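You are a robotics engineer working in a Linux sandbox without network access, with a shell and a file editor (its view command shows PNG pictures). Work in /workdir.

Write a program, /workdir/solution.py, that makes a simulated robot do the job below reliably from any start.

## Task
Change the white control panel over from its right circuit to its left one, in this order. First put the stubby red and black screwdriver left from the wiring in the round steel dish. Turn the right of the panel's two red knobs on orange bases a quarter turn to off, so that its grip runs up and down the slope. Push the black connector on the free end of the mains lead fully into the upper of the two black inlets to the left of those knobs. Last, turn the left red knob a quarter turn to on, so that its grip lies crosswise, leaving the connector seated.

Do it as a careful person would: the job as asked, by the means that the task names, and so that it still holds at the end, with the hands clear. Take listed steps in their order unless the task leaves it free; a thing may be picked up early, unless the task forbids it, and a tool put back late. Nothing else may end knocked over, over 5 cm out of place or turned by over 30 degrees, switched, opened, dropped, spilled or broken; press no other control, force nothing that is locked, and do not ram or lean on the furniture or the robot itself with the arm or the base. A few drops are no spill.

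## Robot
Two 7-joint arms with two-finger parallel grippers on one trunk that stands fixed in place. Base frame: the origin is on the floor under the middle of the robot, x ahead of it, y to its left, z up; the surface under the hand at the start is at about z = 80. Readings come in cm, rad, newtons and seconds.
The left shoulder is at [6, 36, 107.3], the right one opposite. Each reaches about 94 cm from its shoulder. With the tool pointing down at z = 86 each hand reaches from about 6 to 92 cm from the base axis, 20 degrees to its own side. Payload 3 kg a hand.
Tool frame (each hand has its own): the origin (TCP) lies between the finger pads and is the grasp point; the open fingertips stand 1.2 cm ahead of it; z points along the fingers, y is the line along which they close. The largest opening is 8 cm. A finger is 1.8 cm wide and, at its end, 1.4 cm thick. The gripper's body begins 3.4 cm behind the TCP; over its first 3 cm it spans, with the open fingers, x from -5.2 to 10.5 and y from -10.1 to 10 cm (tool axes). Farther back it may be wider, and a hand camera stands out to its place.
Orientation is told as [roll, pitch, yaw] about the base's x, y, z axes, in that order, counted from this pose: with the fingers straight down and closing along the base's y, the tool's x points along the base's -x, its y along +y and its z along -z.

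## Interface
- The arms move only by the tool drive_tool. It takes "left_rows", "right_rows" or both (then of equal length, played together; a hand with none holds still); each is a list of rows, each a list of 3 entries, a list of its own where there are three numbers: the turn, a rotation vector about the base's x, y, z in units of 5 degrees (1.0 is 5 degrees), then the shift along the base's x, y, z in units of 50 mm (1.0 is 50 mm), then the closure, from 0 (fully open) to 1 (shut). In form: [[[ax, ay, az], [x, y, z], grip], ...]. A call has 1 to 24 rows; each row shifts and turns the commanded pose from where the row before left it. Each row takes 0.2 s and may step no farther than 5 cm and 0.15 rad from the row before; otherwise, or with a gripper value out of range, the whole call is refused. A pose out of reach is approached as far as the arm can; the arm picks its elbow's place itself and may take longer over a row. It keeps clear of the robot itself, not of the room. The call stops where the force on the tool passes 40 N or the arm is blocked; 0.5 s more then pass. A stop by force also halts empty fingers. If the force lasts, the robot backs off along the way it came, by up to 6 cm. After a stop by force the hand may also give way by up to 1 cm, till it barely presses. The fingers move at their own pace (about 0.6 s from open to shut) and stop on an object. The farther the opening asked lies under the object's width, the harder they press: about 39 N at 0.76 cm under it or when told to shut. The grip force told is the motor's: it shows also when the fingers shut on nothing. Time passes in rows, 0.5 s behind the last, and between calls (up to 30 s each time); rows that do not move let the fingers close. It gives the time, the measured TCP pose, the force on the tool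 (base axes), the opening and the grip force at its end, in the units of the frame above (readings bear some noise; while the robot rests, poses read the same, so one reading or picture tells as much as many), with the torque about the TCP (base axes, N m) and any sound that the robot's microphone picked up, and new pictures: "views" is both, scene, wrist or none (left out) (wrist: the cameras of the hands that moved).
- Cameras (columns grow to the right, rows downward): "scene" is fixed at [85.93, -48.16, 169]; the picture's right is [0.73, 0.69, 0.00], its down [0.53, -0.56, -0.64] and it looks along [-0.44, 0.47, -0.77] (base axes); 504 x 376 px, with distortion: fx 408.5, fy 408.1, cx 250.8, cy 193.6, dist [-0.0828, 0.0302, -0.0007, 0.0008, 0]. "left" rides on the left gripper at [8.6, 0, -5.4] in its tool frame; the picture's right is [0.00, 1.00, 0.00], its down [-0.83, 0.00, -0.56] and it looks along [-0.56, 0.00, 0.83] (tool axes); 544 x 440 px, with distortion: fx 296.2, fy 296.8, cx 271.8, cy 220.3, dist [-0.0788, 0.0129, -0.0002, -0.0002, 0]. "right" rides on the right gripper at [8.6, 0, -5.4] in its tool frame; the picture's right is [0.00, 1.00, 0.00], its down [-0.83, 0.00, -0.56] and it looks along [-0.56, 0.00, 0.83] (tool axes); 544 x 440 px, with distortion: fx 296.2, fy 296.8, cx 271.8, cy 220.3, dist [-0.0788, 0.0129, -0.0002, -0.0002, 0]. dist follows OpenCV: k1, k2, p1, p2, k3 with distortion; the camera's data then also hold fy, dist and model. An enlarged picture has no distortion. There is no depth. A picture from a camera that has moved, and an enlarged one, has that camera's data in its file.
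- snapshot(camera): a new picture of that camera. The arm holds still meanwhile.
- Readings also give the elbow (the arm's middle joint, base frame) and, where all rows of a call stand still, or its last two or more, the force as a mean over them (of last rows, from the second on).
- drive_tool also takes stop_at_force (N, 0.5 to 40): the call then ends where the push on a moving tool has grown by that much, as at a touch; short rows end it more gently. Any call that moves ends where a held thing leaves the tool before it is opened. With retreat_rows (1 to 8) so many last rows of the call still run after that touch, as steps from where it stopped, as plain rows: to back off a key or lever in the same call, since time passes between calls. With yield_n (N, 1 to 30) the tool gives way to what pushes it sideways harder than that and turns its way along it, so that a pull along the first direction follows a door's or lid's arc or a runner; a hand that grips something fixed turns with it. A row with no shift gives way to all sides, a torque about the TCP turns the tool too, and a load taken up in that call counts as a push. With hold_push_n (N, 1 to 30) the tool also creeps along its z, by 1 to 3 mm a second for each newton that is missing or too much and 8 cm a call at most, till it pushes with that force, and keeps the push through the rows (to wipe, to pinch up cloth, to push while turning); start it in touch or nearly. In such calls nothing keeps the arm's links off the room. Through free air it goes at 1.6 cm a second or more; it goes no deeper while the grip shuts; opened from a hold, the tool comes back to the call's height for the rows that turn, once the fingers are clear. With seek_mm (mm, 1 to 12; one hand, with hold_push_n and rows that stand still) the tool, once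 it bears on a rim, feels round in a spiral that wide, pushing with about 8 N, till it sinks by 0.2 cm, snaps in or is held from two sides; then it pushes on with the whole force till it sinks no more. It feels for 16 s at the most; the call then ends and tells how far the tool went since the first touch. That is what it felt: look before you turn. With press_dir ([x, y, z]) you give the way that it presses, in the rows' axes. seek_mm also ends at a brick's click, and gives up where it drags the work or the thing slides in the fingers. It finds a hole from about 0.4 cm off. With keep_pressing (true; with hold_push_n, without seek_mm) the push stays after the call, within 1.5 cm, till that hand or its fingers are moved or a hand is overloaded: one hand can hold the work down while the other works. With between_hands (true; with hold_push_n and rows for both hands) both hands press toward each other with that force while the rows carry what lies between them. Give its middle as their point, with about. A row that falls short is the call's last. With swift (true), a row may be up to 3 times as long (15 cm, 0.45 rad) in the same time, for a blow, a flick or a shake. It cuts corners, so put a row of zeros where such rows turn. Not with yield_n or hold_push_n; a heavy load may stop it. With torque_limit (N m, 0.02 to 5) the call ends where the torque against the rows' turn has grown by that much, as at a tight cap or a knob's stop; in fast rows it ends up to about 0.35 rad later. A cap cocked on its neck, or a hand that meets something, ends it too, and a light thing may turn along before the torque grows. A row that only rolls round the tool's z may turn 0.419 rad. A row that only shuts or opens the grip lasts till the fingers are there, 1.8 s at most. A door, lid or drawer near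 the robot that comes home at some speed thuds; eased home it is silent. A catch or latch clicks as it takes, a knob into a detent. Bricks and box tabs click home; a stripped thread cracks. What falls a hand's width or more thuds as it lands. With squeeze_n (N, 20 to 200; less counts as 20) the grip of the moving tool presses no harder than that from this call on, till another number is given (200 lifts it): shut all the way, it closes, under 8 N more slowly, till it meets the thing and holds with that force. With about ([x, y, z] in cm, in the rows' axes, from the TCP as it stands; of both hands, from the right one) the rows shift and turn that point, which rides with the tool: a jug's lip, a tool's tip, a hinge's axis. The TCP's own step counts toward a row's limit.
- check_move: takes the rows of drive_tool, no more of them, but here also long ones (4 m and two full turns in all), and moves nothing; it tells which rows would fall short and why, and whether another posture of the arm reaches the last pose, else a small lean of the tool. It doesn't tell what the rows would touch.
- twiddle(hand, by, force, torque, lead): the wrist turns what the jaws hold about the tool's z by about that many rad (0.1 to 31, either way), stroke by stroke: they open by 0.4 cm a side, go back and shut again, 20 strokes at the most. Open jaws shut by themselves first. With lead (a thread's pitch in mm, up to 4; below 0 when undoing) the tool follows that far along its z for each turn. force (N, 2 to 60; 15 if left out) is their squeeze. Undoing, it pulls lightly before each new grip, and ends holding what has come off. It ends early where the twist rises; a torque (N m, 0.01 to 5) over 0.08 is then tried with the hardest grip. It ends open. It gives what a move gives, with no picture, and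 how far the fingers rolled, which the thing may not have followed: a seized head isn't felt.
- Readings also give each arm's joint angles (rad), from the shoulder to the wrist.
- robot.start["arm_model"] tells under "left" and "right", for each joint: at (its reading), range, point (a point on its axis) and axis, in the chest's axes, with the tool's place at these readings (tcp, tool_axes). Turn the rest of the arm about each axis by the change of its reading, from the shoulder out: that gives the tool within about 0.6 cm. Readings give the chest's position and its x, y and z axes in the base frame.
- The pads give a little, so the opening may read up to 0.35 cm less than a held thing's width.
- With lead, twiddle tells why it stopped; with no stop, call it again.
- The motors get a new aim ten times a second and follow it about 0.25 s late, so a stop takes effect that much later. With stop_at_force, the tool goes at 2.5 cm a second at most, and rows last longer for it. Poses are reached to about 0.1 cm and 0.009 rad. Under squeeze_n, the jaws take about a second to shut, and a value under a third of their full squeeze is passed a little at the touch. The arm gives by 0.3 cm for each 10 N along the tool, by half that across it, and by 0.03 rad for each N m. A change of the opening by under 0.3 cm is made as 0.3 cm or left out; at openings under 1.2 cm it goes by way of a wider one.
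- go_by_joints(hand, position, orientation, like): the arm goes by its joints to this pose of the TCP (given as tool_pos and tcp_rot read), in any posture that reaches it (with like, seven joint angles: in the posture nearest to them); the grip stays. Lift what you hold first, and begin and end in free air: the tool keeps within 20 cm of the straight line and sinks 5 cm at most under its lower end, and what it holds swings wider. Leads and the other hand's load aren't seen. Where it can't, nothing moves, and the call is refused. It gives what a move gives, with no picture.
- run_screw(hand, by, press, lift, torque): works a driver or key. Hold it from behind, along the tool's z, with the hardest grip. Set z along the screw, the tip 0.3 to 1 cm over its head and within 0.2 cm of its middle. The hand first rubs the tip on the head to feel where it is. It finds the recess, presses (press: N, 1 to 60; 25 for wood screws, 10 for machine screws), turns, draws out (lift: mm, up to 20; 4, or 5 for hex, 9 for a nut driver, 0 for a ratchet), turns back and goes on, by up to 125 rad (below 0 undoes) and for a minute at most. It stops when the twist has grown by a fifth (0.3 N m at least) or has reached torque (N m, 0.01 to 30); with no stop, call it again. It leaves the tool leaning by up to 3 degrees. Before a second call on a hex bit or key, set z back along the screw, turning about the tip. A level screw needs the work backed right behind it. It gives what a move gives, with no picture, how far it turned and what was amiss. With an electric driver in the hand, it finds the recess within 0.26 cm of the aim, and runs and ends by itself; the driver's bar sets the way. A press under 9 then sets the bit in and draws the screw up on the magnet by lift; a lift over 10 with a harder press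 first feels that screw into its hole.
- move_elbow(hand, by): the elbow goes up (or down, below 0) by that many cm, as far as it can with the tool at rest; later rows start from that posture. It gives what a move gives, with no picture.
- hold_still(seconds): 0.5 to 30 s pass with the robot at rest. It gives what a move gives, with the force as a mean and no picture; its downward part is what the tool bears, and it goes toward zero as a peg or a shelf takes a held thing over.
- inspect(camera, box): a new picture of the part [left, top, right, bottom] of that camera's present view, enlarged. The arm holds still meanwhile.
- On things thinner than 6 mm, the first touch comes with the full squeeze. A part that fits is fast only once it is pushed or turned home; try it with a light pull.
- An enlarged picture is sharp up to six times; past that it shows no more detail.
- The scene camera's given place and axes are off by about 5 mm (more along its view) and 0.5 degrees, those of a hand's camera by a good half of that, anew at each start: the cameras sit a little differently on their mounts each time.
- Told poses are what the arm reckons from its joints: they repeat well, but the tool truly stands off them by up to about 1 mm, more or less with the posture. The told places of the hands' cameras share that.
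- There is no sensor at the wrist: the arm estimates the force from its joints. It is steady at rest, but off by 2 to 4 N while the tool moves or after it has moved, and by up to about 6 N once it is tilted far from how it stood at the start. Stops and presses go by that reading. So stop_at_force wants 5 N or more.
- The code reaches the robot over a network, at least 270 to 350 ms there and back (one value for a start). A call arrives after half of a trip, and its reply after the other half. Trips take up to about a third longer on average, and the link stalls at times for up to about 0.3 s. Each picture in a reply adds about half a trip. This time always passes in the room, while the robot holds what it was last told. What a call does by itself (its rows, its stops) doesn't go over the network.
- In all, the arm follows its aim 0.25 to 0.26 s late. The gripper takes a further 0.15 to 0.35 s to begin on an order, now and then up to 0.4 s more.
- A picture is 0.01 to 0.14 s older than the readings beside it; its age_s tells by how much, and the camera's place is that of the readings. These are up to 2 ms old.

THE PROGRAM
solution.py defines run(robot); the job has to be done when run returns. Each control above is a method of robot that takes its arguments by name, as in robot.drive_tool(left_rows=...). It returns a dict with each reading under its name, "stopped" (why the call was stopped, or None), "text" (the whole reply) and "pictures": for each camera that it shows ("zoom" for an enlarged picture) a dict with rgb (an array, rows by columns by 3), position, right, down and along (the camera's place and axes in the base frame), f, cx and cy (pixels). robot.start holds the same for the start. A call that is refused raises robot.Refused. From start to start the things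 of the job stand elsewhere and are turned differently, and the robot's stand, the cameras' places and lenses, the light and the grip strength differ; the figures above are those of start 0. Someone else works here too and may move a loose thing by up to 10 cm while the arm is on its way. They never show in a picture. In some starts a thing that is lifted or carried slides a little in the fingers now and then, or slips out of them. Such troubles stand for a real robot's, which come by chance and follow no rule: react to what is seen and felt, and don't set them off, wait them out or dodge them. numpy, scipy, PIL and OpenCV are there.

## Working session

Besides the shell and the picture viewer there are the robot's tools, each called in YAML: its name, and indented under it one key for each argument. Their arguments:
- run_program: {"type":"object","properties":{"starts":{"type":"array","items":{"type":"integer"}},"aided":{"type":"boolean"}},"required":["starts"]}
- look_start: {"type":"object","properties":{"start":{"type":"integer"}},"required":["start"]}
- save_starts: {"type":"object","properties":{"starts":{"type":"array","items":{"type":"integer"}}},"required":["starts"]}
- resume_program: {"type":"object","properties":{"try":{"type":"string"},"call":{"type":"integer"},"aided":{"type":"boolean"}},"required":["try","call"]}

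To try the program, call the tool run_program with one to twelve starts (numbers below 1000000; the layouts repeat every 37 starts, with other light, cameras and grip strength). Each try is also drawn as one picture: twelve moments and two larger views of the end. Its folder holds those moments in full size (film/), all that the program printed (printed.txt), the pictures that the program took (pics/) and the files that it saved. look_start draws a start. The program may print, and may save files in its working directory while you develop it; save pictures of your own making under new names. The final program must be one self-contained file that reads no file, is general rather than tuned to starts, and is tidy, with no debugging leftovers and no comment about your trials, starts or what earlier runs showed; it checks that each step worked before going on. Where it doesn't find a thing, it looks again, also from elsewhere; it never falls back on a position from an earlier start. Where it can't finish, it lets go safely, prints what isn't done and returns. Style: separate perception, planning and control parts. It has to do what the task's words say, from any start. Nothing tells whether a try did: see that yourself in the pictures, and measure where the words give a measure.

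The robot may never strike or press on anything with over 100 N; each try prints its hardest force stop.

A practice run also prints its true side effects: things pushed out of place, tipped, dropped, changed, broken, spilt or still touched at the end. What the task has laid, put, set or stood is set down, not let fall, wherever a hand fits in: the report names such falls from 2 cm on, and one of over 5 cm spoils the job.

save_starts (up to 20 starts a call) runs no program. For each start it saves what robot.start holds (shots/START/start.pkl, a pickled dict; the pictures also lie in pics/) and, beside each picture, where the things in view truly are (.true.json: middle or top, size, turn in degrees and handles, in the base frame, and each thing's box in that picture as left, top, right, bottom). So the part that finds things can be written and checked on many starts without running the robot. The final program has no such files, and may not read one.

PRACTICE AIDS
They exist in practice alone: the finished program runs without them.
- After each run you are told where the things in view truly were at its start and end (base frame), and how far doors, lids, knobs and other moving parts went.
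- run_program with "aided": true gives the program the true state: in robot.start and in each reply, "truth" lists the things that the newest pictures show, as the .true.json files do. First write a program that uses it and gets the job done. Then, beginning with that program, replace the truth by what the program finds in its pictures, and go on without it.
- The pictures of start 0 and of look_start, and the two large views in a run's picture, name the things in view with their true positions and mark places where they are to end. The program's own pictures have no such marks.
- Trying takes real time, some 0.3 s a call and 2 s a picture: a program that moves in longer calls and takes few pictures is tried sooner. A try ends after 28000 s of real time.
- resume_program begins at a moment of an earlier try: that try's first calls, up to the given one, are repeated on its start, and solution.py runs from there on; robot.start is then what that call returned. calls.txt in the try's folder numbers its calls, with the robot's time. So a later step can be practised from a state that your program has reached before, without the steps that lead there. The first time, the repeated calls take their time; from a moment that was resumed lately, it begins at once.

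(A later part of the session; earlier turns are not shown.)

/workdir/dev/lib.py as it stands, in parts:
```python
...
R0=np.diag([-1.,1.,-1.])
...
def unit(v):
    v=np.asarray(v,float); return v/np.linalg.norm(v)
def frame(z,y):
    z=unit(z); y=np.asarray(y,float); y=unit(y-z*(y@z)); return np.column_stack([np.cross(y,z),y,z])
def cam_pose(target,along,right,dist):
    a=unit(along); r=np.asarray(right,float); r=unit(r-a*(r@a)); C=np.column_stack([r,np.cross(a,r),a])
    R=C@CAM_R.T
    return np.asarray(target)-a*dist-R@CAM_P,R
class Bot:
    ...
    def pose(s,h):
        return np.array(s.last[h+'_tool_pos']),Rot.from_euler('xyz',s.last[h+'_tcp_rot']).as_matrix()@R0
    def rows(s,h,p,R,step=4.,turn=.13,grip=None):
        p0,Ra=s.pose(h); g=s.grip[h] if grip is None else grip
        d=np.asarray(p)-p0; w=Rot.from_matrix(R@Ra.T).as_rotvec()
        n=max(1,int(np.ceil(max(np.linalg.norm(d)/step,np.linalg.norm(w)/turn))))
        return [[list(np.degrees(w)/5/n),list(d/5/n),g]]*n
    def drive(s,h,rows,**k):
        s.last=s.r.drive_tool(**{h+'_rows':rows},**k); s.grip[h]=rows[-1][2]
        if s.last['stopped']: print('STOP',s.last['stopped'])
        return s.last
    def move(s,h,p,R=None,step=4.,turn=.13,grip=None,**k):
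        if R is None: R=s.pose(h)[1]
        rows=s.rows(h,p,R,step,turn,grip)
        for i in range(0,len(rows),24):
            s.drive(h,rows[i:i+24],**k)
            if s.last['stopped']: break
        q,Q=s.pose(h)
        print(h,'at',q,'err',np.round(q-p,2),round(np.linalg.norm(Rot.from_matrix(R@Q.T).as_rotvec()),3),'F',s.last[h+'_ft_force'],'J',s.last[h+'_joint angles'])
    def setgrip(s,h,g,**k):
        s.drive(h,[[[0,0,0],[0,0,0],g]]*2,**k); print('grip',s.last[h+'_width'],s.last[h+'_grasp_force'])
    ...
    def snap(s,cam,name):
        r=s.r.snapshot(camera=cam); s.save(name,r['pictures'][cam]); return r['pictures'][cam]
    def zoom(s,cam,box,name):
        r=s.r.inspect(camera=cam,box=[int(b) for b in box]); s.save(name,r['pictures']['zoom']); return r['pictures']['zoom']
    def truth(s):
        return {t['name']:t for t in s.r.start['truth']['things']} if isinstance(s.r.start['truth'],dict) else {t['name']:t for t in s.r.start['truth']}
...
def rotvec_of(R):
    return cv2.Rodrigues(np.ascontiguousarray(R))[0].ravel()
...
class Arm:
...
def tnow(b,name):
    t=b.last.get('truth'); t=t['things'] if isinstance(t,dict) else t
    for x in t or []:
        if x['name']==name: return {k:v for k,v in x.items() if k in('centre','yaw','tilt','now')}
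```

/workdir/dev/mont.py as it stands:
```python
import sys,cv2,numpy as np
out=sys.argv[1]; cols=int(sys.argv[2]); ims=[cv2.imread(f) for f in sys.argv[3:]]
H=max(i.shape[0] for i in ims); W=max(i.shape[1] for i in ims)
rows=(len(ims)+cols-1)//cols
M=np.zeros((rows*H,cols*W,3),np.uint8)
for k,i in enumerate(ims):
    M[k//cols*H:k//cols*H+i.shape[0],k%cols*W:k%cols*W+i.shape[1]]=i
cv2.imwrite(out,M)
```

View /workdir/viz/m.png

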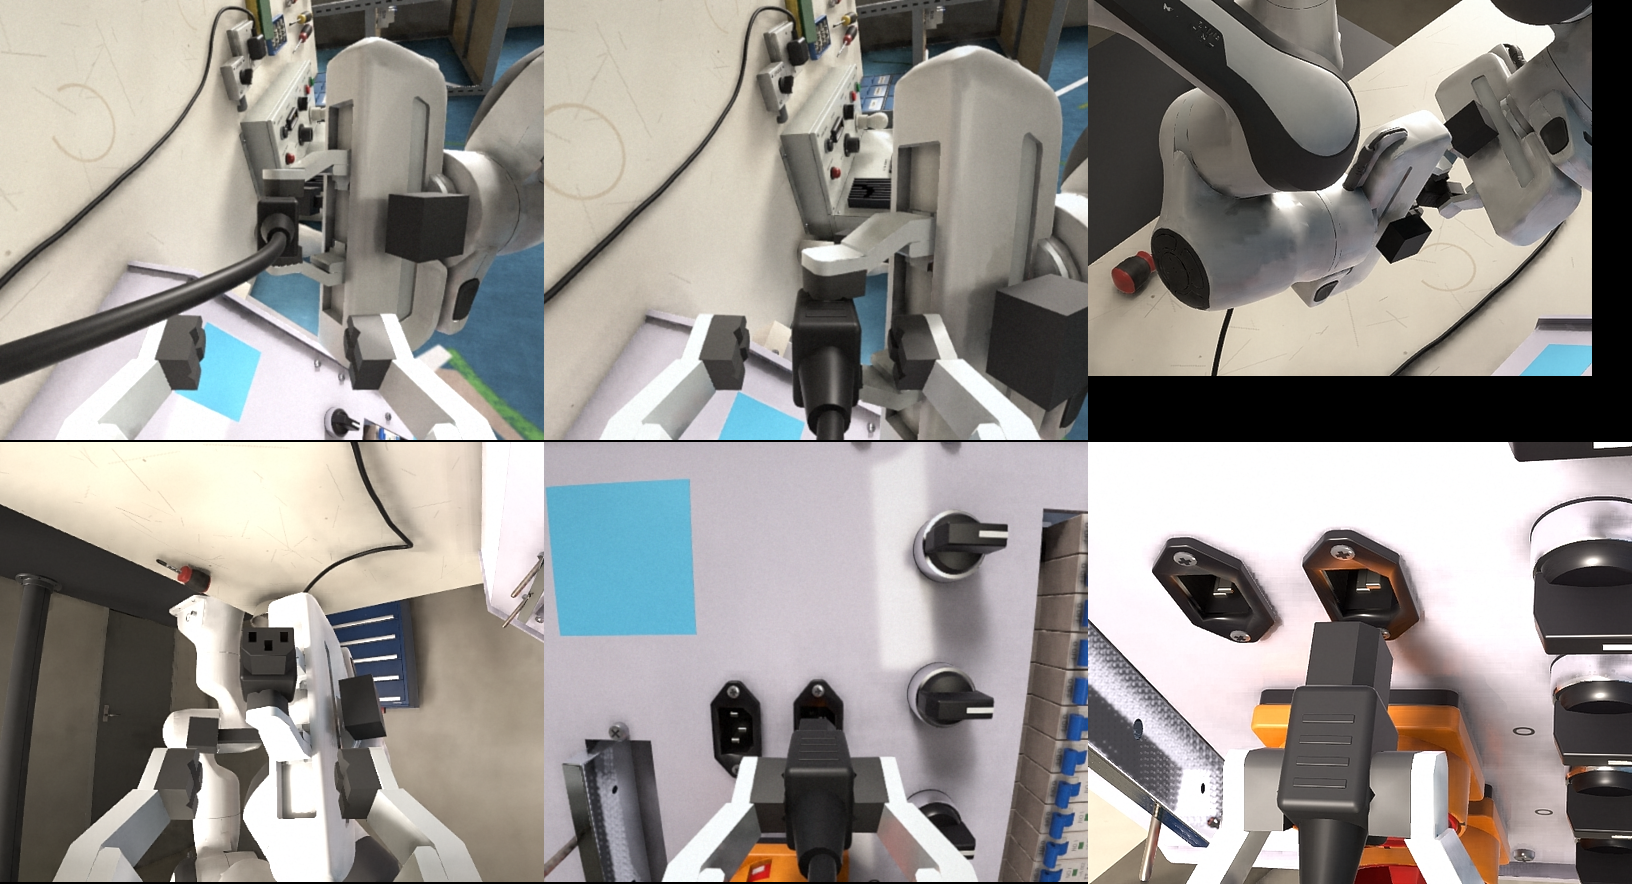

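```bash
cd /workdir; cat > dev/e5.py <<'E'
def brief(b,h):
    t=b.last['text'].split('\n')
    print(' | '.join(l for l in t if not any(k in l for k in ('chest','elbow','joint')) and not l.startswith('left' if h=='right' else 'right')))
def run(robot):
    b=Bot(robot); b.grip={'left':0.4,'right':1.0}
    n=unit([np.sin(np.radians(44)),0,-np.cos(np.radians(44))]); Y=np.array([0,1.,0]); u=np.cross(n,Y)
    p0,R=b.pose('right')
    b.move('right',p0+4*n,R,step=0.3,stop_at_force=8); brief(b,'right'); print('depth',(b.pose('right')[0]-p0)@n)
    b.zoom('left',[192,160,352,280],'a7z'); print(tnow(b,'mains lead connector'))
    b.drive('right',[[[0,0,0],[0,0,0],1]]*5,hold_push_n=28,seek_mm=4,press_dir=list(n)); brief(b,'right'); print('depth',(b.pose('right')[0]-p0)@n)
    b.zoom('left',[192,160,352,280],'a8z'); print(tnow(b,'mains lead connector'))
    b.setgrip('right',0.55); brief(b,'right')
    p,R=b.pose('right')
    b.move('right',p-5*R[:,2],R,step=1.5)
    b.snap('right','b4')
    b.move('right',p-9*R[:,2]+[-2,0,7],R,step=2)
    b.snap('right','b5')
    b.move('right',[55,-30,122],R0,step=3)
    b.snap('left','a9');b.zoom('left',[192,160,352,280],'a9z'); print(tnow(b,'mains lead connector'))
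    b.zoom('scene',[200,130,460,340],'s1')
E
cat dev/lib.py dev/e5.py > solution.py
```

```text
(no output)
```

resume_program:
  try: "runs/007_start0"
  call: 22
  aided: true

```text
start 0: the program ran to its end; ended at 66 s after 13 calls; force stops 0; side effects: none; picture: runs/008_start0/film.png
truly, at the start (base frame, cm): stubby screwdriver middle [24.4, -9.1, 81.6], turned 99.0 degrees; steel parts dish middle [28.9, -32.8, 82.1], turned 91.0 degrees; right isolator knob middle [74.1, -22.6, 100.6], turned to 90.0 degrees (shut 0.0, open 90.0); mains lead connector middle [47.8, 24.4, 81.0], turned 0.0 degrees; upper power inlet middle [77.4, -4.9, 99.6], turned -90.0 degrees; left isolator knob middle [74.0, -14.3, 100.6], turned to 0.0 degrees (shut 0.0, open 90.0); first selector knob middle [80.0, 3.6, 105.3], turned to 0.0 degrees (shut 0.0, open 45.0); first breaker switch middle [85.2, 4.4, 109.5], turned to -0.0 degrees (shut 0.0, open 76.0); second breaker switch middle [85.2, 2.6, 109.5], turned to -0.0 degrees (shut 0.0, open 76.0); third breaker switch middle [85.2, 0.8, 109.5], turned to -0.0 degrees (shut 0.0, open 76.0); fourth breaker switch middle [85.2, -1.0, 109.5], turned to -0.0 degrees (shut 0.0, open 76.0); second selector knob middle [80.0, -3.1, 105.3], turned to 0.0 degrees (shut 0.0, open 45.0); fifth breaker switch middle [85.2, -2.8, 109.5], turned to -0.0 degrees (shut 0.0, open 76.0); sixth breaker switch middle [85.2, -4.6, 109.5], turned to -0.0 degrees (shut 0.0, open 76.0); seventh breaker switch middle [85.2, -6.4, 109.5], turned to -0.0 degrees (shut 0.0, open 76.0); fifth selector knob middle [80.0, -23.2, 105.3], turned to 0.0 degrees (shut 0.0, open 45.0)
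truly, at the end (base frame, cm): steel parts dish middle [28.9, -32.8, 82.1], turned 91.0 degrees; right isolator knob middle [74.1, -22.6, 100.6], turned to 90.0 degrees (shut 0.0, open 90.0); mains lead connector middle [75.4, -4.9, 101.5], turned -91.0 degrees; upper power inlet middle [77.4, -4.9, 99.6], turned -90.0 degrees; left isolator knob middle [74.0, -14.3, 100.6], turned to 0.0 degrees (shut 0.0, open 90.0); first selector knob middle [80.0, 3.6, 105.3], turned to 0.0 degrees (shut 0.0, open 45.0); second selector knob middle [80.0, -3.1, 105.3], turned to 0.0 degrees (shut 0.0, open 45.0); first breaker switch middle [85.2, 4.4, 109.5], turned to -0.0 degrees (shut 0.0, open 76.0); second breaker switch middle [85.2, 2.6, 109.5], turned to -0.0 degrees (shut 0.0, open 76.0); third breaker switch middle [85.2, 0.8, 109.5], turned to -0.0 degrees (shut 0.0, open 76.0); fourth breaker switch middle [85.2, -1.0, 109.5], turned to -0.0 degrees (shut 0.0, open 76.0); fifth breaker switch middle [85.2, -2.8, 109.5], turned to -0.0 degrees (shut 0.0, open 76.0); sixth breaker switch middle [85.2, -4.6, 109.5], turned to -0.0 degrees (shut 0.0, open 76.0); seventh breaker switch middle [85.2, -6.4, 109.5], turned to -0.0 degrees (shut 0.0, open 76.0); third selector knob middle [80.0, -9.8, 105.3], turned to 0.0 degrees (shut 0.0, open 45.0); eighth breaker switch middle [85.2, -8.2, 109.5], turned to -0.0 degrees (shut 0.0, open 76.0)
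truly, parts that move: right isolator knob turns from 0 (shut) to 90 (open) degrees: 90 at the start, 90 to 90 on the way, 90 at the end; left isolator knob turns from 0 (shut) to 90 (open) degrees: 0 at the start, 0 to 0 on the way, 0 at the end; first selector knob turns from 0 (shut) to 45 (open) degrees: 0 at the start, 0 to 0 on the way, 0 at the end; first breaker switch turns from 0 (shut) to 76 (open) degrees: -0 at the start, -0 to -0 on the way, -0 at the end; second breaker switch turns from 0 (shut) to 76 (open) degrees: -0 at the start, -0 to -0 on the way, -0 at the end; third breaker switch turns from 0 (shut) to 76 (open) degrees: -0 at the start, -0 to -0 on the way, -0 at the end; fourth breaker switch turns from 0 (shut) to 76 (open) degrees: -0 at the start, -0 to -0 on the way, -0 at the end; second selector knob turns from 0 (shut) to 45 (open) degrees: 0 at the start, 0 to 0 on the way, 0 at the end
STOP stopped in row 13 (right hand): the force on the tool changed by as much as was asked; the commanded pose now lies on the row's line, as far along as the tool got
right at [ 74.89  -4.91 102.21] err [-0.75  0.06  0.84] 0.002 F [-0.6, -1.7, -0.4] J [0.578, 0.489, -0.073, 1.763, 1.223, 0.089, 0.737]
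clock: 44.3 | right_tool_pos: [74.89, -4.91, 102.21] | right_tcp_rot: [0.815, 0.311, -1.257] | right_ft_force: [-0.6, -1.7, -0.4] | right_ft_torque: [0.27, -0.06, -0.01] | right_width: 1.95 | right_grasp_force: 39.0 | stopped in row 13 (right hand): the force on the tool changed by as much as was asked; the commanded pose now lies on the row's line, as far along as the tool got
depth 2.8776096847226182
{'centre': [75.5, -4.9, 101.6], 'yaw': -90.0, 'tilt': 44}
STOP stopped in row 5 (right hand): it sank and bears again, or is held from two sides; the commanded pose is now the measured one
clock: 53.5 | right_tool_pos: [74.82, -4.98, 102.15] | right_tcp_rot: [0.834, 0.309, -1.241] | right_ft_force: [-3.2, -0.9, 3.1] | right_mean force: [-5.11, -1.61, 5.81] | right_ft_torque: [0.19, 0.07, 0.21] | right_width: 1.95 | right_grasp_force: 38.3 | the right tool went since the first touch: [-0.06, -0.06, -0.05] | stopped in row 5 (right hand): it sank and bears again, or is held from two sides; the commanded pose is now the measured one
depth 2.872143986810794
{'centre': [75.4, -5.0, 101.6], 'yaw': -89.0, 'tilt': 45}
grip 3.64 0.1
clock: 56.1 | right_tool_pos: [74.82, -4.97, 102.15] | right_tcp_rot: [0.834, 0.309, -1.243] | right_ft_force: [-0.3, -1.8, 0.6] | right_mean force: [-0.36, -1.85, 0.63] | right_ft_torque: [0.19, 0.06, 0.21] | right_width: 3.64 | right_grasp_force: 0.1
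right at [ 71.71  -7.08 105.27] err [ 0.07  0.05 -0.08] 0.0 F [-0.4, -0.6, 0.5] J [0.539, 0.34, -0.03, 1.904, 1.272, 0.077, 0.658]
right at [ 67.13  -8.94 114.87] err [ 0.03 -0.08 -0.04] 0.001 F [-0.2, -0.5, 0.0] J [0.67, 0.058, -0.195, 2.112, 0.775, 0.143, 1.14]
right at [ 55.05 -30.02 122.11] err [ 0.05 -0.02  0.11] 0.003 F [0.0, -0.6, 1.4] J [0.499, -0.225, -0.333, 1.918, -0.075, 1.435, 0.185]
{'centre': [75.4, -4.9, 101.5], 'yaw': -91.0, 'tilt': 47}
```

```bash
cd /workdir/runs/008_start0; python3 ../../dev/mont.py ../../viz/m.png 3 a7z.png a8z.png a9z.png b4.png b5.png s1.png
```

```text
(no output)
```

View /workdir/viz/m.png

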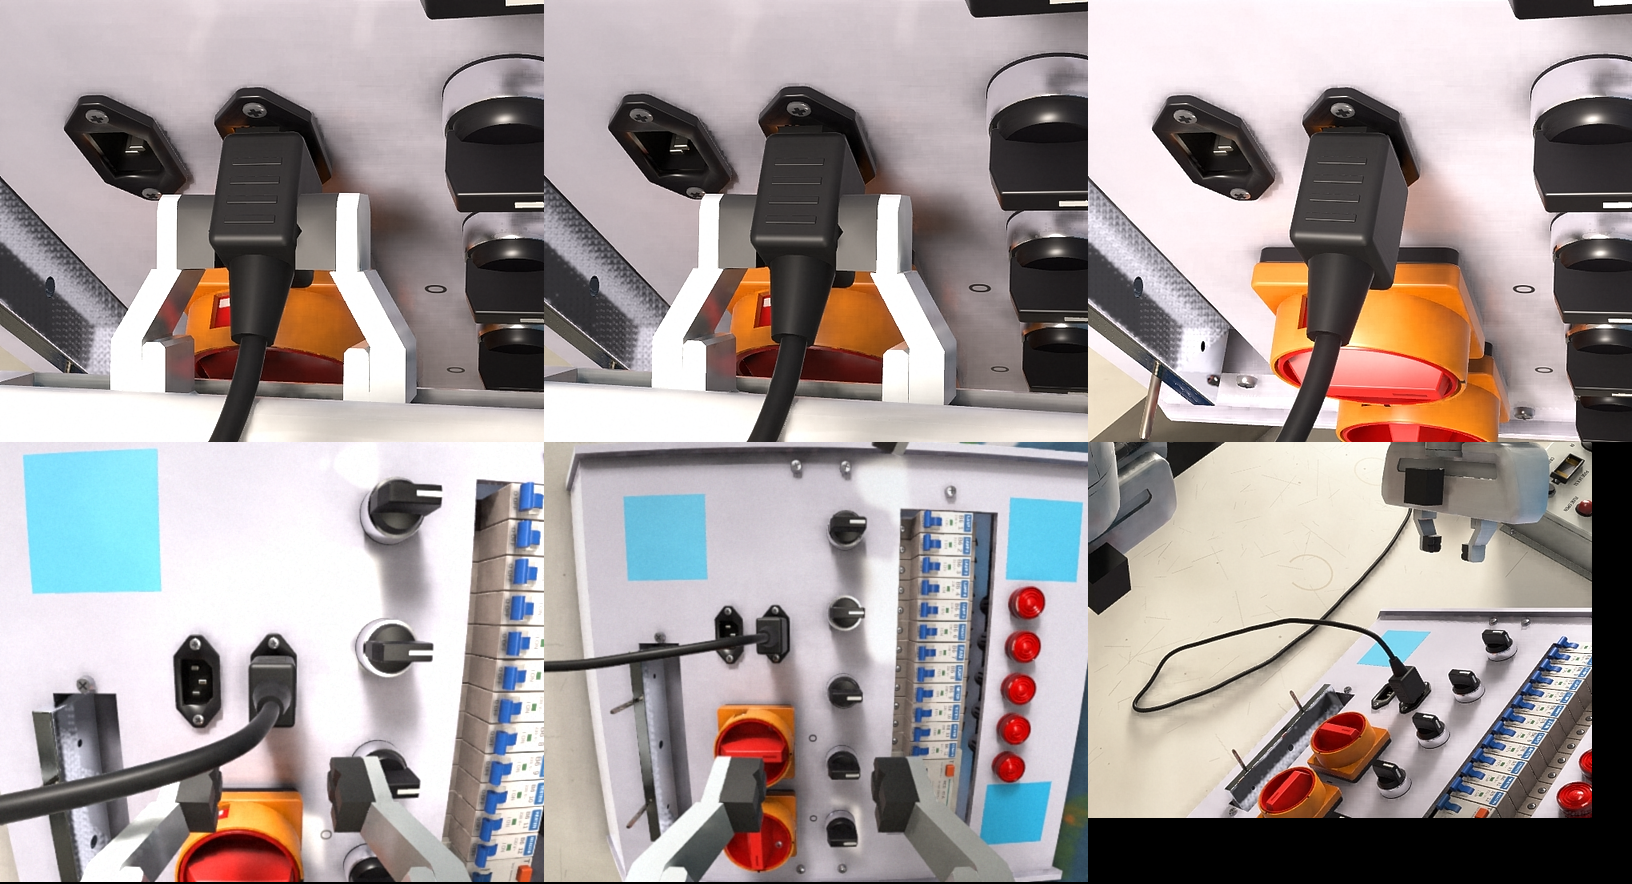

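View /workdir/runs/008_start0/film.png

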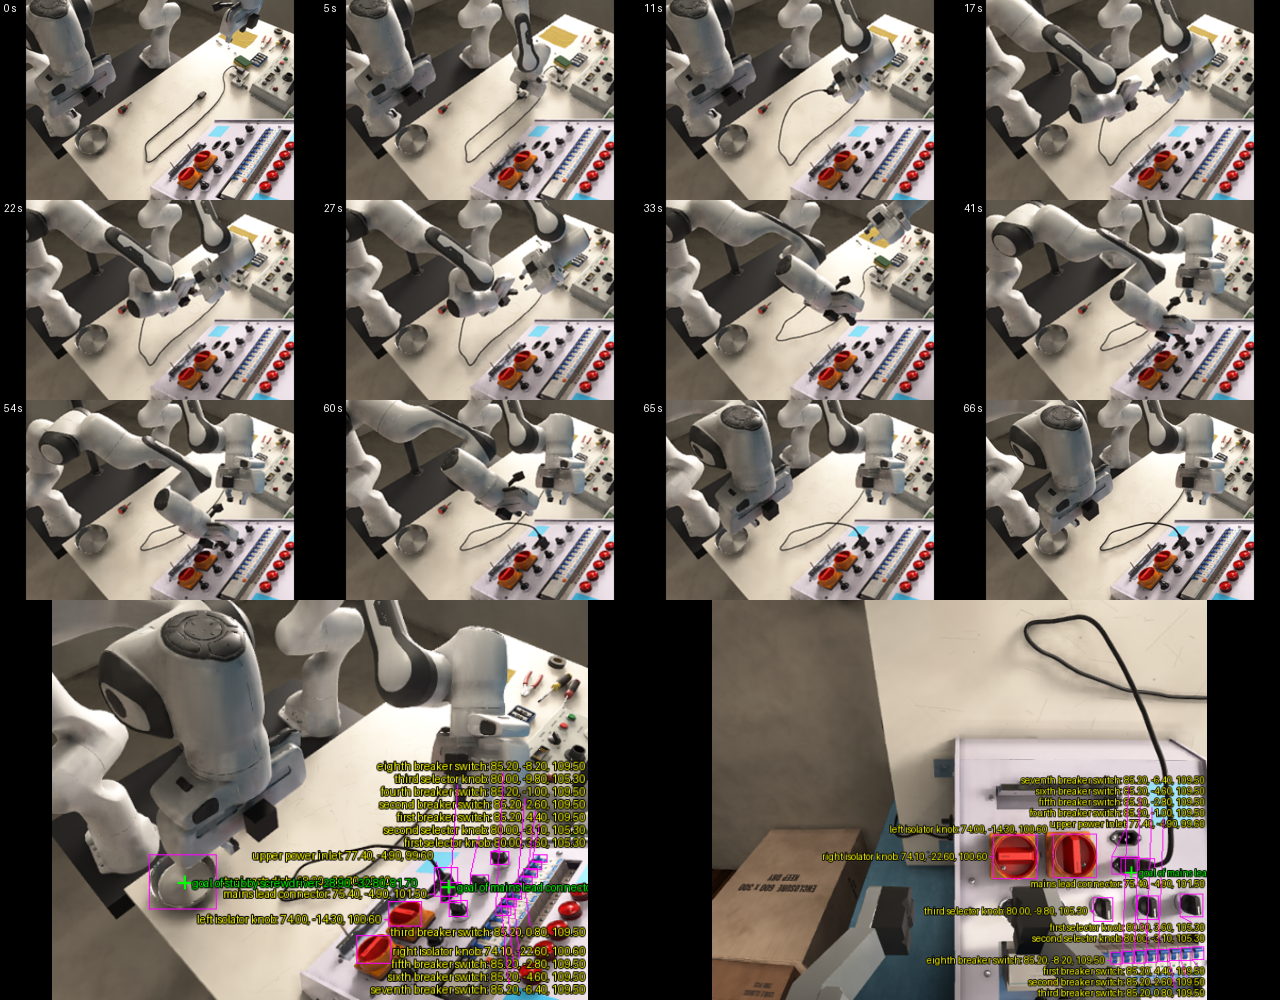

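```bash
cd /workdir; cat >> dev/lib.py <<'E'
def brief(b,h):
    t=b.last['text'].split('\n')
    print(' | '.join(l for l in t if not any(k in l for k in ('chest','elbow','joint')) and not l.startswith('left' if h=='right' else 'right')))
E
cat > dev/e6.py <<'E'
def run(robot):
    b=Bot(robot); b.grip={'left':0.4,'right':1.0}; arms={h:None for h in ('left','right')}
    n=unit([np.sin(np.radians(44)),0,-np.cos(np.radians(44))]); Y=np.array([0,1.,0]); u=np.cross(n,Y)
    p0,R=b.pose('right')
    b.drive('right',[[[0,0,0],list(n*0.5/5),1]]*5)
    for k in range(16):
        b.drive('right',[[[0,0,0],list(n*0.12/5),1]]+[[[0,0,0],[0,0,0],1]]*3)
        F=np.array(b.last['right_mean force'])
        print('cmd',round(2.5+.12*(k+1),2),'depth',round((b.pose('right')[0]-p0)@n,2),'F',round(F@n,1),F,[l for l in b.last['text'].split('\n') if 'sound' in l or 'click' in l])
        if F@n<-32 or b.last['stopped']: break
    b.zoom('left',[192,160,352,280],'a8z'); print(tnow(b,'mains lead connector'))
    b.drive('right',[[[0,0,0],list(-n*0.35/5),1]]*2); brief(b,'right')
    b.setgrip('right',0.55); brief(b,'right')
    p,R=b.pose('right')
    b.move('right',p-5*R[:,2],R,step=1.5)
    b.move('right',p-9*R[:,2]+[-2,0,7],R,step=2)
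    b.zoom('left',[192,160,352,280],'a9z'); print(tnow(b,'mains lead connector'))
    b.move('left',[55,30,122],R0,step=3)
    kn=np.array([73.5,-22.6,101.1])
    Rk=frame(n,-u)
    print(Rk[:,0])
    b.move('right',kn-n*12,Rk,step=3,grip=0.75)
    b.snap('right','k0')
    b.move('right',kn-n*2.5,Rk,step=3)
    b.zoom('right',[152,180,392,400],'k1')
    b.move('right',kn+n*1.0,Rk,step=0.3,stop_at_force=8); brief(b,'right'); print('depth',(b.pose('right')[0]-kn)@n)
    b.zoom('right',[152,220,392,440],'k2')
    b.move('right',b.pose('right')[0]-n*0.25,Rk)
    b.setgrip('right',1)
    for k in range(10):
        b.drive('right',[[list(-n*1.0),[0,0,0],1]]*2+[[[0,0,0],[0,0,0],1]]*2)
        print(-10*(k+1),np.round(np.degrees(rotvec_of(b.pose('right')[1]@Rk.T)@n),1),'T',round(np.array(b.last['right_ft_torque'])@n,2),b.last['right_mean force'],b.last['right_width'],[l for l in b.last['text'].split('\n') if 'sound' in l or 'click' in l])
    b.setgrip('right',0.75)
    b.move('right',kn-n*10,step=2)
    b.snap('right','k3'); print(tnow(b,'right isolator knob'))
E
cat dev/lib.py dev/e6.py > solution.py
```

```text
(no output)
```

resume_program:
  try: "runs/007_start0"
  call: 22
  aided: true

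```text
start 0: the program ran to its end; ended at 119 s after 46 calls; force stops 1, the hardest at 40 N; side effects: none; picture: runs/009_start0/film.png
truly, at the start (base frame, cm): stubby screwdriver middle [24.4, -9.1, 81.6], turned 99.0 degrees; steel parts dish middle [28.9, -32.8, 82.1], turned 91.0 degrees; right isolator knob middle [74.1, -22.6, 100.6], turned to 90.0 degrees (shut 0.0, open 90.0); mains lead connector middle [47.8, 24.4, 81.0], turned 0.0 degrees; upper power inlet middle [77.4, -4.9, 99.6], turned -90.0 degrees; left isolator knob middle [74.0, -14.3, 100.6], turned to 0.0 degrees (shut 0.0, open 90.0); first selector knob middle [80.0, 3.6, 105.3], turned to 0.0 degrees (shut 0.0, open 45.0); first breaker switch middle [85.2, 4.4, 109.5], turned to -0.0 degrees (shut 0.0, open 76.0); second breaker switch middle [85.2, 2.6, 109.5], turned to -0.0 degrees (shut 0.0, open 76.0); third breaker switch middle [85.2, 0.8, 109.5], turned to -0.0 degrees (shut 0.0, open 76.0); fourth breaker switch middle [85.2, -1.0, 109.5], turned to -0.0 degrees (shut 0.0, open 76.0); second selector knob middle [80.0, -3.1, 105.3], turned to 0.0 degrees (shut 0.0, open 45.0); fifth breaker switch middle [85.2, -2.8, 109.5], turned to -0.0 degrees (shut 0.0, open 76.0); sixth breaker switch middle [85.2, -4.6, 109.5], turned to -0.0 degrees (shut 0.0, open 76.0); seventh breaker switch middle [85.2, -6.4, 109.5], turned to -0.0 degrees (shut 0.0, open 76.0); fifth selector knob middle [80.0, -23.2, 105.3], turned to 0.0 degrees (shut 0.0, open 45.0)
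truly, at the end (base frame, cm): stubby screwdriver middle [24.4, -9.1, 81.6], turned 99.0 degrees; steel parts dish middle [28.9, -32.8, 82.1], turned 91.0 degrees; right isolator knob middle [74.1, -22.6, 100.6], turned to -0.0 degrees (shut 0.0, open 90.0); mains lead connector middle [75.5, -4.9, 101.5], turned -90.0 degrees; upper power inlet middle [77.4, -4.9, 99.6], turned -90.0 degrees; left isolator knob middle [74.0, -14.3, 100.6], turned to 0.0 degrees (shut 0.0, open 90.0); fifth selector knob middle [80.0, -23.2, 105.3], turned to 0.0 degrees (shut 0.0, open 45.0); fourth selector knob middle [80.0, -16.5, 105.3], turned to 0.0 degrees (shut 0.0, open 45.0); steel armature plate middle [68.6, -15.1, 92.0], turned -90.0 degrees; third selector knob middle [80.0, -9.8, 105.3], turned to 0.0 degrees (shut 0.0, open 45.0); earth leakage switch middle [85.2, -17.5, 109.5], turned to -0.0 degrees (shut 0.0, open 76.0); twelfth breaker switch middle [85.2, -15.4, 109.5], turned to -0.0 degrees (shut 0.0, open 76.0); eleventh breaker switch middle [85.2, -13.6, 109.5], turned to -0.0 degrees (shut 0.0, open 76.0); tenth breaker switch middle [85.2, -11.8, 109.5], turned to -0.0 degrees (shut 0.0, open 76.0); orange earth leakage test button middle [87.8, -17.4, 111.6], slid to -0.0 (shut 0.0, open 0.2); ninth breaker switch middle [85.2, -10.0, 109.5], turned to -0.0 degrees (shut 0.0, open 76.0)
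truly, parts that move: right isolator knob turns from 0 (shut) to 90 (open) degrees: 90 at the start, -0 to 90 on the way, -0 at the end; left isolator knob turns from 0 (shut) to 90 (open) degrees: 0 at the start, 0 to 0 on the way, 0 at the end; first selector knob turns from 0 (shut) to 45 (open) degrees: 0 at the start, 0 to 0 on the way, 0 at the end; first breaker switch turns from 0 (shut) to 76 (open) degrees: -0 at the start, -0 to -0 on the way, -0 at the end; second breaker switch turns from 0 (shut) to 76 (open) degrees: -0 at the start, -0 to -0 on the way, -0 at the end; third breaker switch turns from 0 (shut) to 76 (open) degrees: -0 at the start, -0 to -0 on the way, -0 at the end; fourth breaker switch turns from 0 (shut) to 76 (open) degrees: -0 at the start, -0 to -0 on the way, -0 at the end; second selector knob turns from 0 (shut) to 45 (open) degrees: 0 at the start, 0 to 0 on the way, 0 at the end
 -0.58] 0.012 F [-0.4, -1.8, 0.7] J [0.578, 0.36, -0.082, 1.894, 1.213, 0.094, 0.738]
right at [ 67.29  -8.86 114.96] err [-0.02 -0.02  0.03] 0.009 F [-0.2, -2.4, 1.2] J [0.719, 0.061, -0.253, 2.103, 0.719, 0.169, 1.199]
{'centre': [75.5, -4.9, 101.5], 'yaw': -90.0, 'tilt': 44}
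left at [ 54.89  29.98 122.04] err [-0.11 -0.02  0.04] 0.004 F [-0.2, 0.3, -1.0] J [0.36, -0.222, -0.209, 1.925, -0.044, 1.433, 0.164]
[ 0. -1. -0.]
right at [ 65.09 -22.61 109.66] err [-0.07 -0.01 -0.07] 0.01 F [-0.7, -0.7, 0.2] J [0.492, -0.054, -0.33, 2.318, -0.812, 0.173, -0.665]
right at [ 71.73 -22.72 102.98] err [-0.03 -0.12  0.08] 0.003 F [-1.1, -1.9, 0.9] J [0.504, 0.255, -0.403, 2.135, -0.81, 0.014, -0.613]
STOP stopped in row 10 (right hand): the force on the tool changed by as much as was asked; the commanded pose now lies on the row's line, as far along as the tool got
right at [ 73.38 -22.51 101.24] err [-0.81  0.09  0.86] 0.003 F [-1.9, -2.2, 1.2] J [0.483, 0.33, -0.387, 2.08, -0.789, -0.01, -0.616]
clock: 94.6 | right_tool_pos: [73.38, -22.51, 101.24] | right_tcp_rot: [-0.77, 0.002, 1.571] | right_ft_force: [-1.9, -2.2, 1.2] | right_ft_torque: [0.27, -0.07, 0.06] | right_width: 2.11 | right_grasp_force: 18.7 | stopped in row 10 (right hand): the force on the tool changed by as much as was asked; the commanded pose now lies on the row's line, as far along as the tool got
depth -0.18406657650249442
STOP stopped in row 1 (right hand): the held thing left the tool; the commanded pose is now the measured one
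right at [ 73.25 -22.54 101.41] err [ 0.04 -0.03 -0.01] 0.002 F [-0.4, -1.9, 0.4] J [0.48, 0.323, -0.382, 2.084, -0.787, -0.007, -0.621]
grip 1.9 34.2
-10 -9.6 T 0.52 [-0.66, -0.79, 1.32] 1.9 []
-20 -19.8 T 0.44 [0.24, -0.45, 2.08] 1.87 []
-30 -29.7 T 0.18 [-0.83, -0.59, 1.43] 1.87 []
-40 -39.7 T 0.24 [-2.42, -1.52, 0.69] 1.87 []
-50 -50.4 T 0.02 [-2.01, -3.39, 1.45] 1.85 []
-60 -60.5 T 0.06 [-3.8, -3.94, 1.72] 1.85 []
-70 -70.4 T 0.0 [-4.1, -4.15, 1.07] 1.82 []
-80 -80.5 T -0.16 [-3.96, -3.07, 1.04] 1.82 []
-90 -90.0 T 0.1 [-2.51, -3.59, 0.55] 1.82 ['heard: click']
STOP stopped in row 4 (right hand): the force on the tool passed its limit at 40 N (the readings are from after the stop); the commanded pose is now the measured one
-100 -96.6 T 0.67 [-10.66, -4.71, 6.93] 1.85 []
grip 1.9 0.2
right at [ 66.56 -22.64 108.17] err [ 0.01 -0.04 -0.12] 0.003 F [-0.6, -2.1, 0.9] J [0.082, 0.016, 0.061, 2.279, -0.852, 0.127, -2.318]
{'centre': [74.1, -22.6, 100.6], 'now': -0.0}
```

```bash
cd /workdir/runs/009_start0; head -24 printed.txt | cut -c1-260; python3 ../../dev/mont.py ../../viz/m.png 3 a8z.png a9z.png k0.png k1.png k2.png k3.png
```

```text
cmd 2.62 depth 2.31 F -7.5 [-5.53 -1.33  5.05] []
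cmd 2.74 depth 2.38 F -7.7 [-5.36 -1.35  5.54] []
cmd 2.86 depth 2.55 F -6.9 [-4.8  -1.43  4.98] []
cmd 2.98 depth 2.58 F -7.9 [-5.83 -1.65  5.37] []
cmd 3.1 depth 2.74 F -7.5 [-5.4  -2.01  5.27] []
cmd 3.22 depth 2.81 F -7.9 [-5.9  -2.03  5.32] []
cmd 3.34 depth 2.88 F -9.7 [-7.21 -1.57  6.48] []
cmd 3.46 depth 2.89 F -12.9 [-10.4   -2.81   7.94] []
cmd 3.58 depth 2.89 F -15.4 [-12.13  -2.25   9.68] []
cmd 3.7 depth 2.9 F -18.4 [-14.76  -3.53  11.38] []
cmd 3.82 depth 2.9 F -20.9 [-16.52  -2.85  13.04] []
cmd 3.94 depth 2.9 F -23.8 [-19.05  -4.2   14.71] []
cmd 4.06 depth 2.91 F -26.3 [-20.94  -3.48  16.36] []
cmd 4.18 depth 2.91 F -28.0 [-23.23  -4.95  16.52] []
cmd 4.3 depth 2.91 F -30.6 [-25.2   -4.2   18.17] []
cmd 4.42 depth 3.03 F -32.4 [-27.39  -5.83  18.66] []
{'centre': [75.5, -4.9, 101.5], 'yaw': -90.0, 'tilt': 44}
clock: 71.4 | right_tool_pos: [74.96, -4.93, 102.07] | right_tcp_rot: [0.818, 0.314, -1.251] | right_ft_force: [-15.3, -3.1, 11.5] | right_ft_torque: [0.26, 0.07, 0.11] | right_width: 1.95 | right_grasp_force: 39.3
grip 3.64 0.1
clock: 73.7 | right_tool_pos: [74.96, -4.97, 102.09] | right_tcp_rot: [0.82, 0.314, -1.25] | right_ft_force: [0.2, -2.7, 0.6] | right_mean force: [-0.02, -2.2, 0.87] | right_ft_torque: [0.39, 0.03, 0.02] | right_width: 3.64 | right_grasp_force: 0.1
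right at [ 72.27  -7.11 104.75] err [ 0.45  0.01 -0.58] 0.012 F [-0.4, -1.8, 0.7] J [0.578, 0.36, -0.082, 1.894, 1.213, 0.094, 0.738]
right at [ 67.29  -8.86 114.96] err [-0.02 -0.02  0.03] 0.009 F [-0.2, -2.4, 1.2] J [0.719, 0.061, -0.253, 2.103, 0.719, 0.169, 1.199]
{'centre': [75.5, -4.9, 101.5], 'yaw': -90.0, 'tilt': 44}
left at [ 54.89  29.98 122.04] err [-0.11 -0.02  0.04] 0.004 F [-0.2, 0.3, -1.0] J [0.36, -0.222, -0.209, 1.925, -0.044, 1.433, 0.164]
```

View /workdir/viz/m.png

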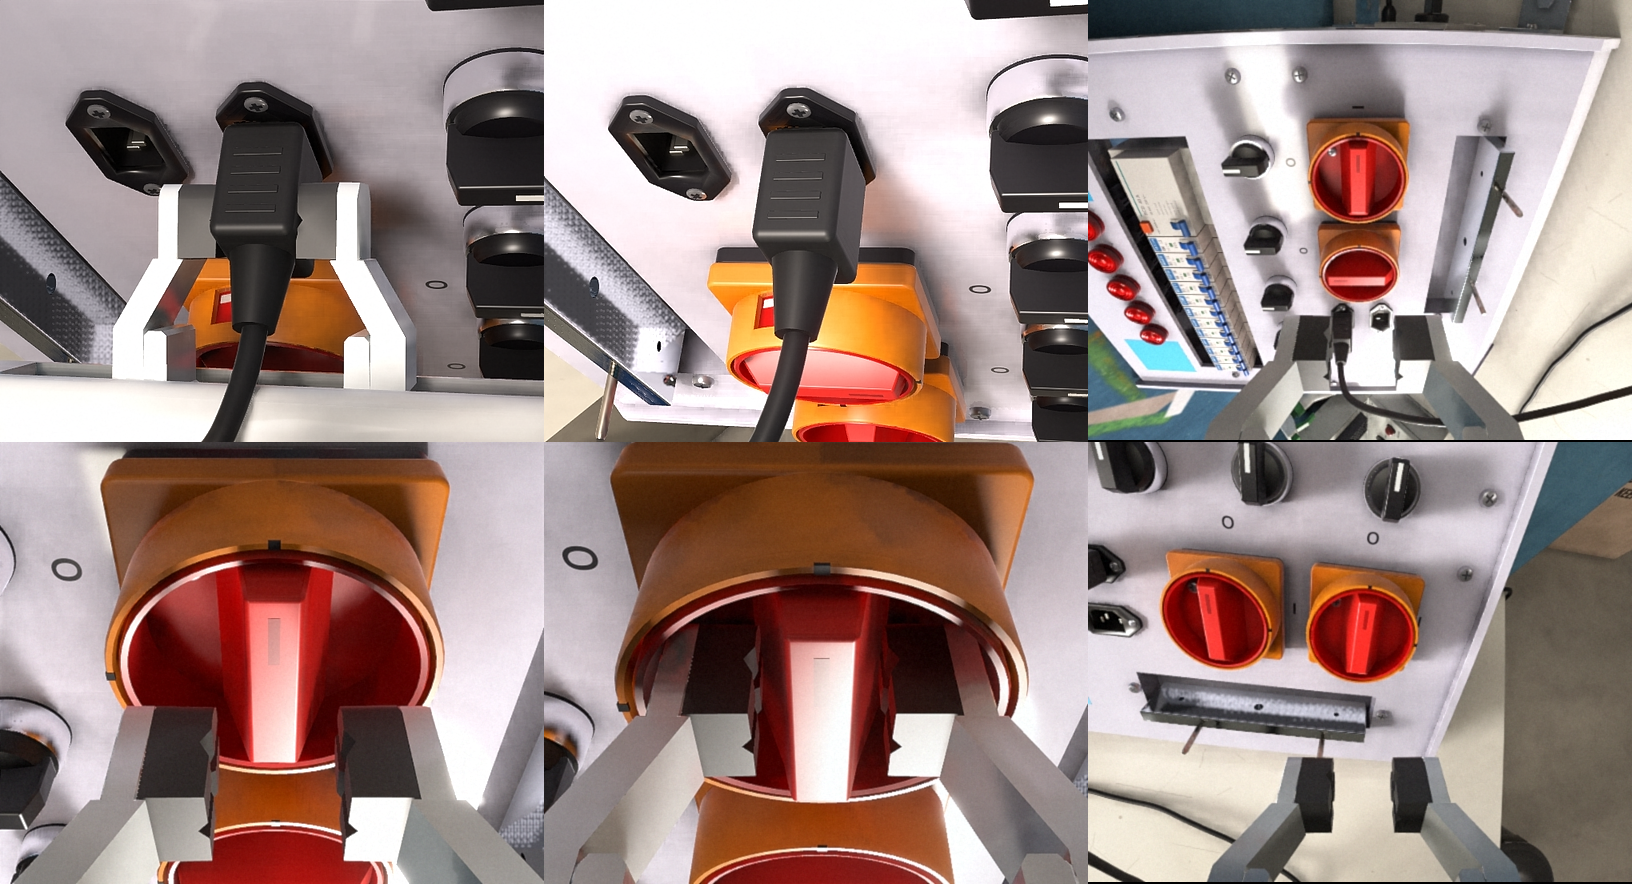

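```bash
cd /workdir; cat > dev/e7.py <<'E'
def both(b,goals):
    rl=b.rows('left',*goals['left']); rr=b.rows('right',*goals['right']); n=max(len(rl),len(rr))
    f=lambda r:[[list(np.array(r[0][0])*len(r)/n),list(np.array(r[0][1])*len(r)/n),r[0][2]]]*n
    b.last=b.r.drive_tool(left_rows=f(rl),right_rows=f(rr))
def run(robot):
    b=Bot(robot); T=b.truth(); arms={h:Arm(robot.start,h) for h in ('left','right')}
    pickle.dump(T,open('truth.pkl','wb'))
    inl=np.array(T['upper power inlet']['centre'])
    n=unit([np.sin(np.radians(44)),0,-np.cos(np.radians(44))]); Y=np.array([0,1.,0]); u=np.cross(n,Y)
    ym=np.clip(inl[1]-2,-12,12)
    both(b,{h:cam_pose([inl[0]-44,ym+s*20,80],[0.0,0,-1],Y,44) for h,s in (('left',1),('right',-1))})
    for h in arms:
        b.snap(h,'survey_'+h); b.zoom(h,[72,270,472,410],'fing_'+h)
    b.snap('scene','survey_scene')
    b.move('left',[42,45,120],R0)
    for k,(tg,al,rt,d) in enumerate([(inl-5*Y+4*u,n,Y,30),(inl-7*Y+3*u,unit(n+.45*Y),u*0.3+Y,24),(inl+2*u,unit(n-.5*u),Y,22)]):
        p,R=cam_pose(tg,al,rt,d); b.move('right',p,R); b.snap('right','panel%d'%k)
        b.zoom('right',[122,60,422,300],'panel%dz'%k)
    sd=np.array(T['stubby screwdriver']['centre'])
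    p,R=cam_pose(sd,[0.2,0,-1],Y,26); b.move('right',p+[0,0,12],R); b.move('right',p,R); b.snap('right','sd')
    di=np.array(T['steel parts dish']['centre'])
    p,R=cam_pose(di+[4,0,0],[0.2,0,-1],Y,30); b.move('right',p,R); b.snap('right','dish')
E
cat dev/lib.py dev/e7.py > solution.py
```

```text
(no output)
```

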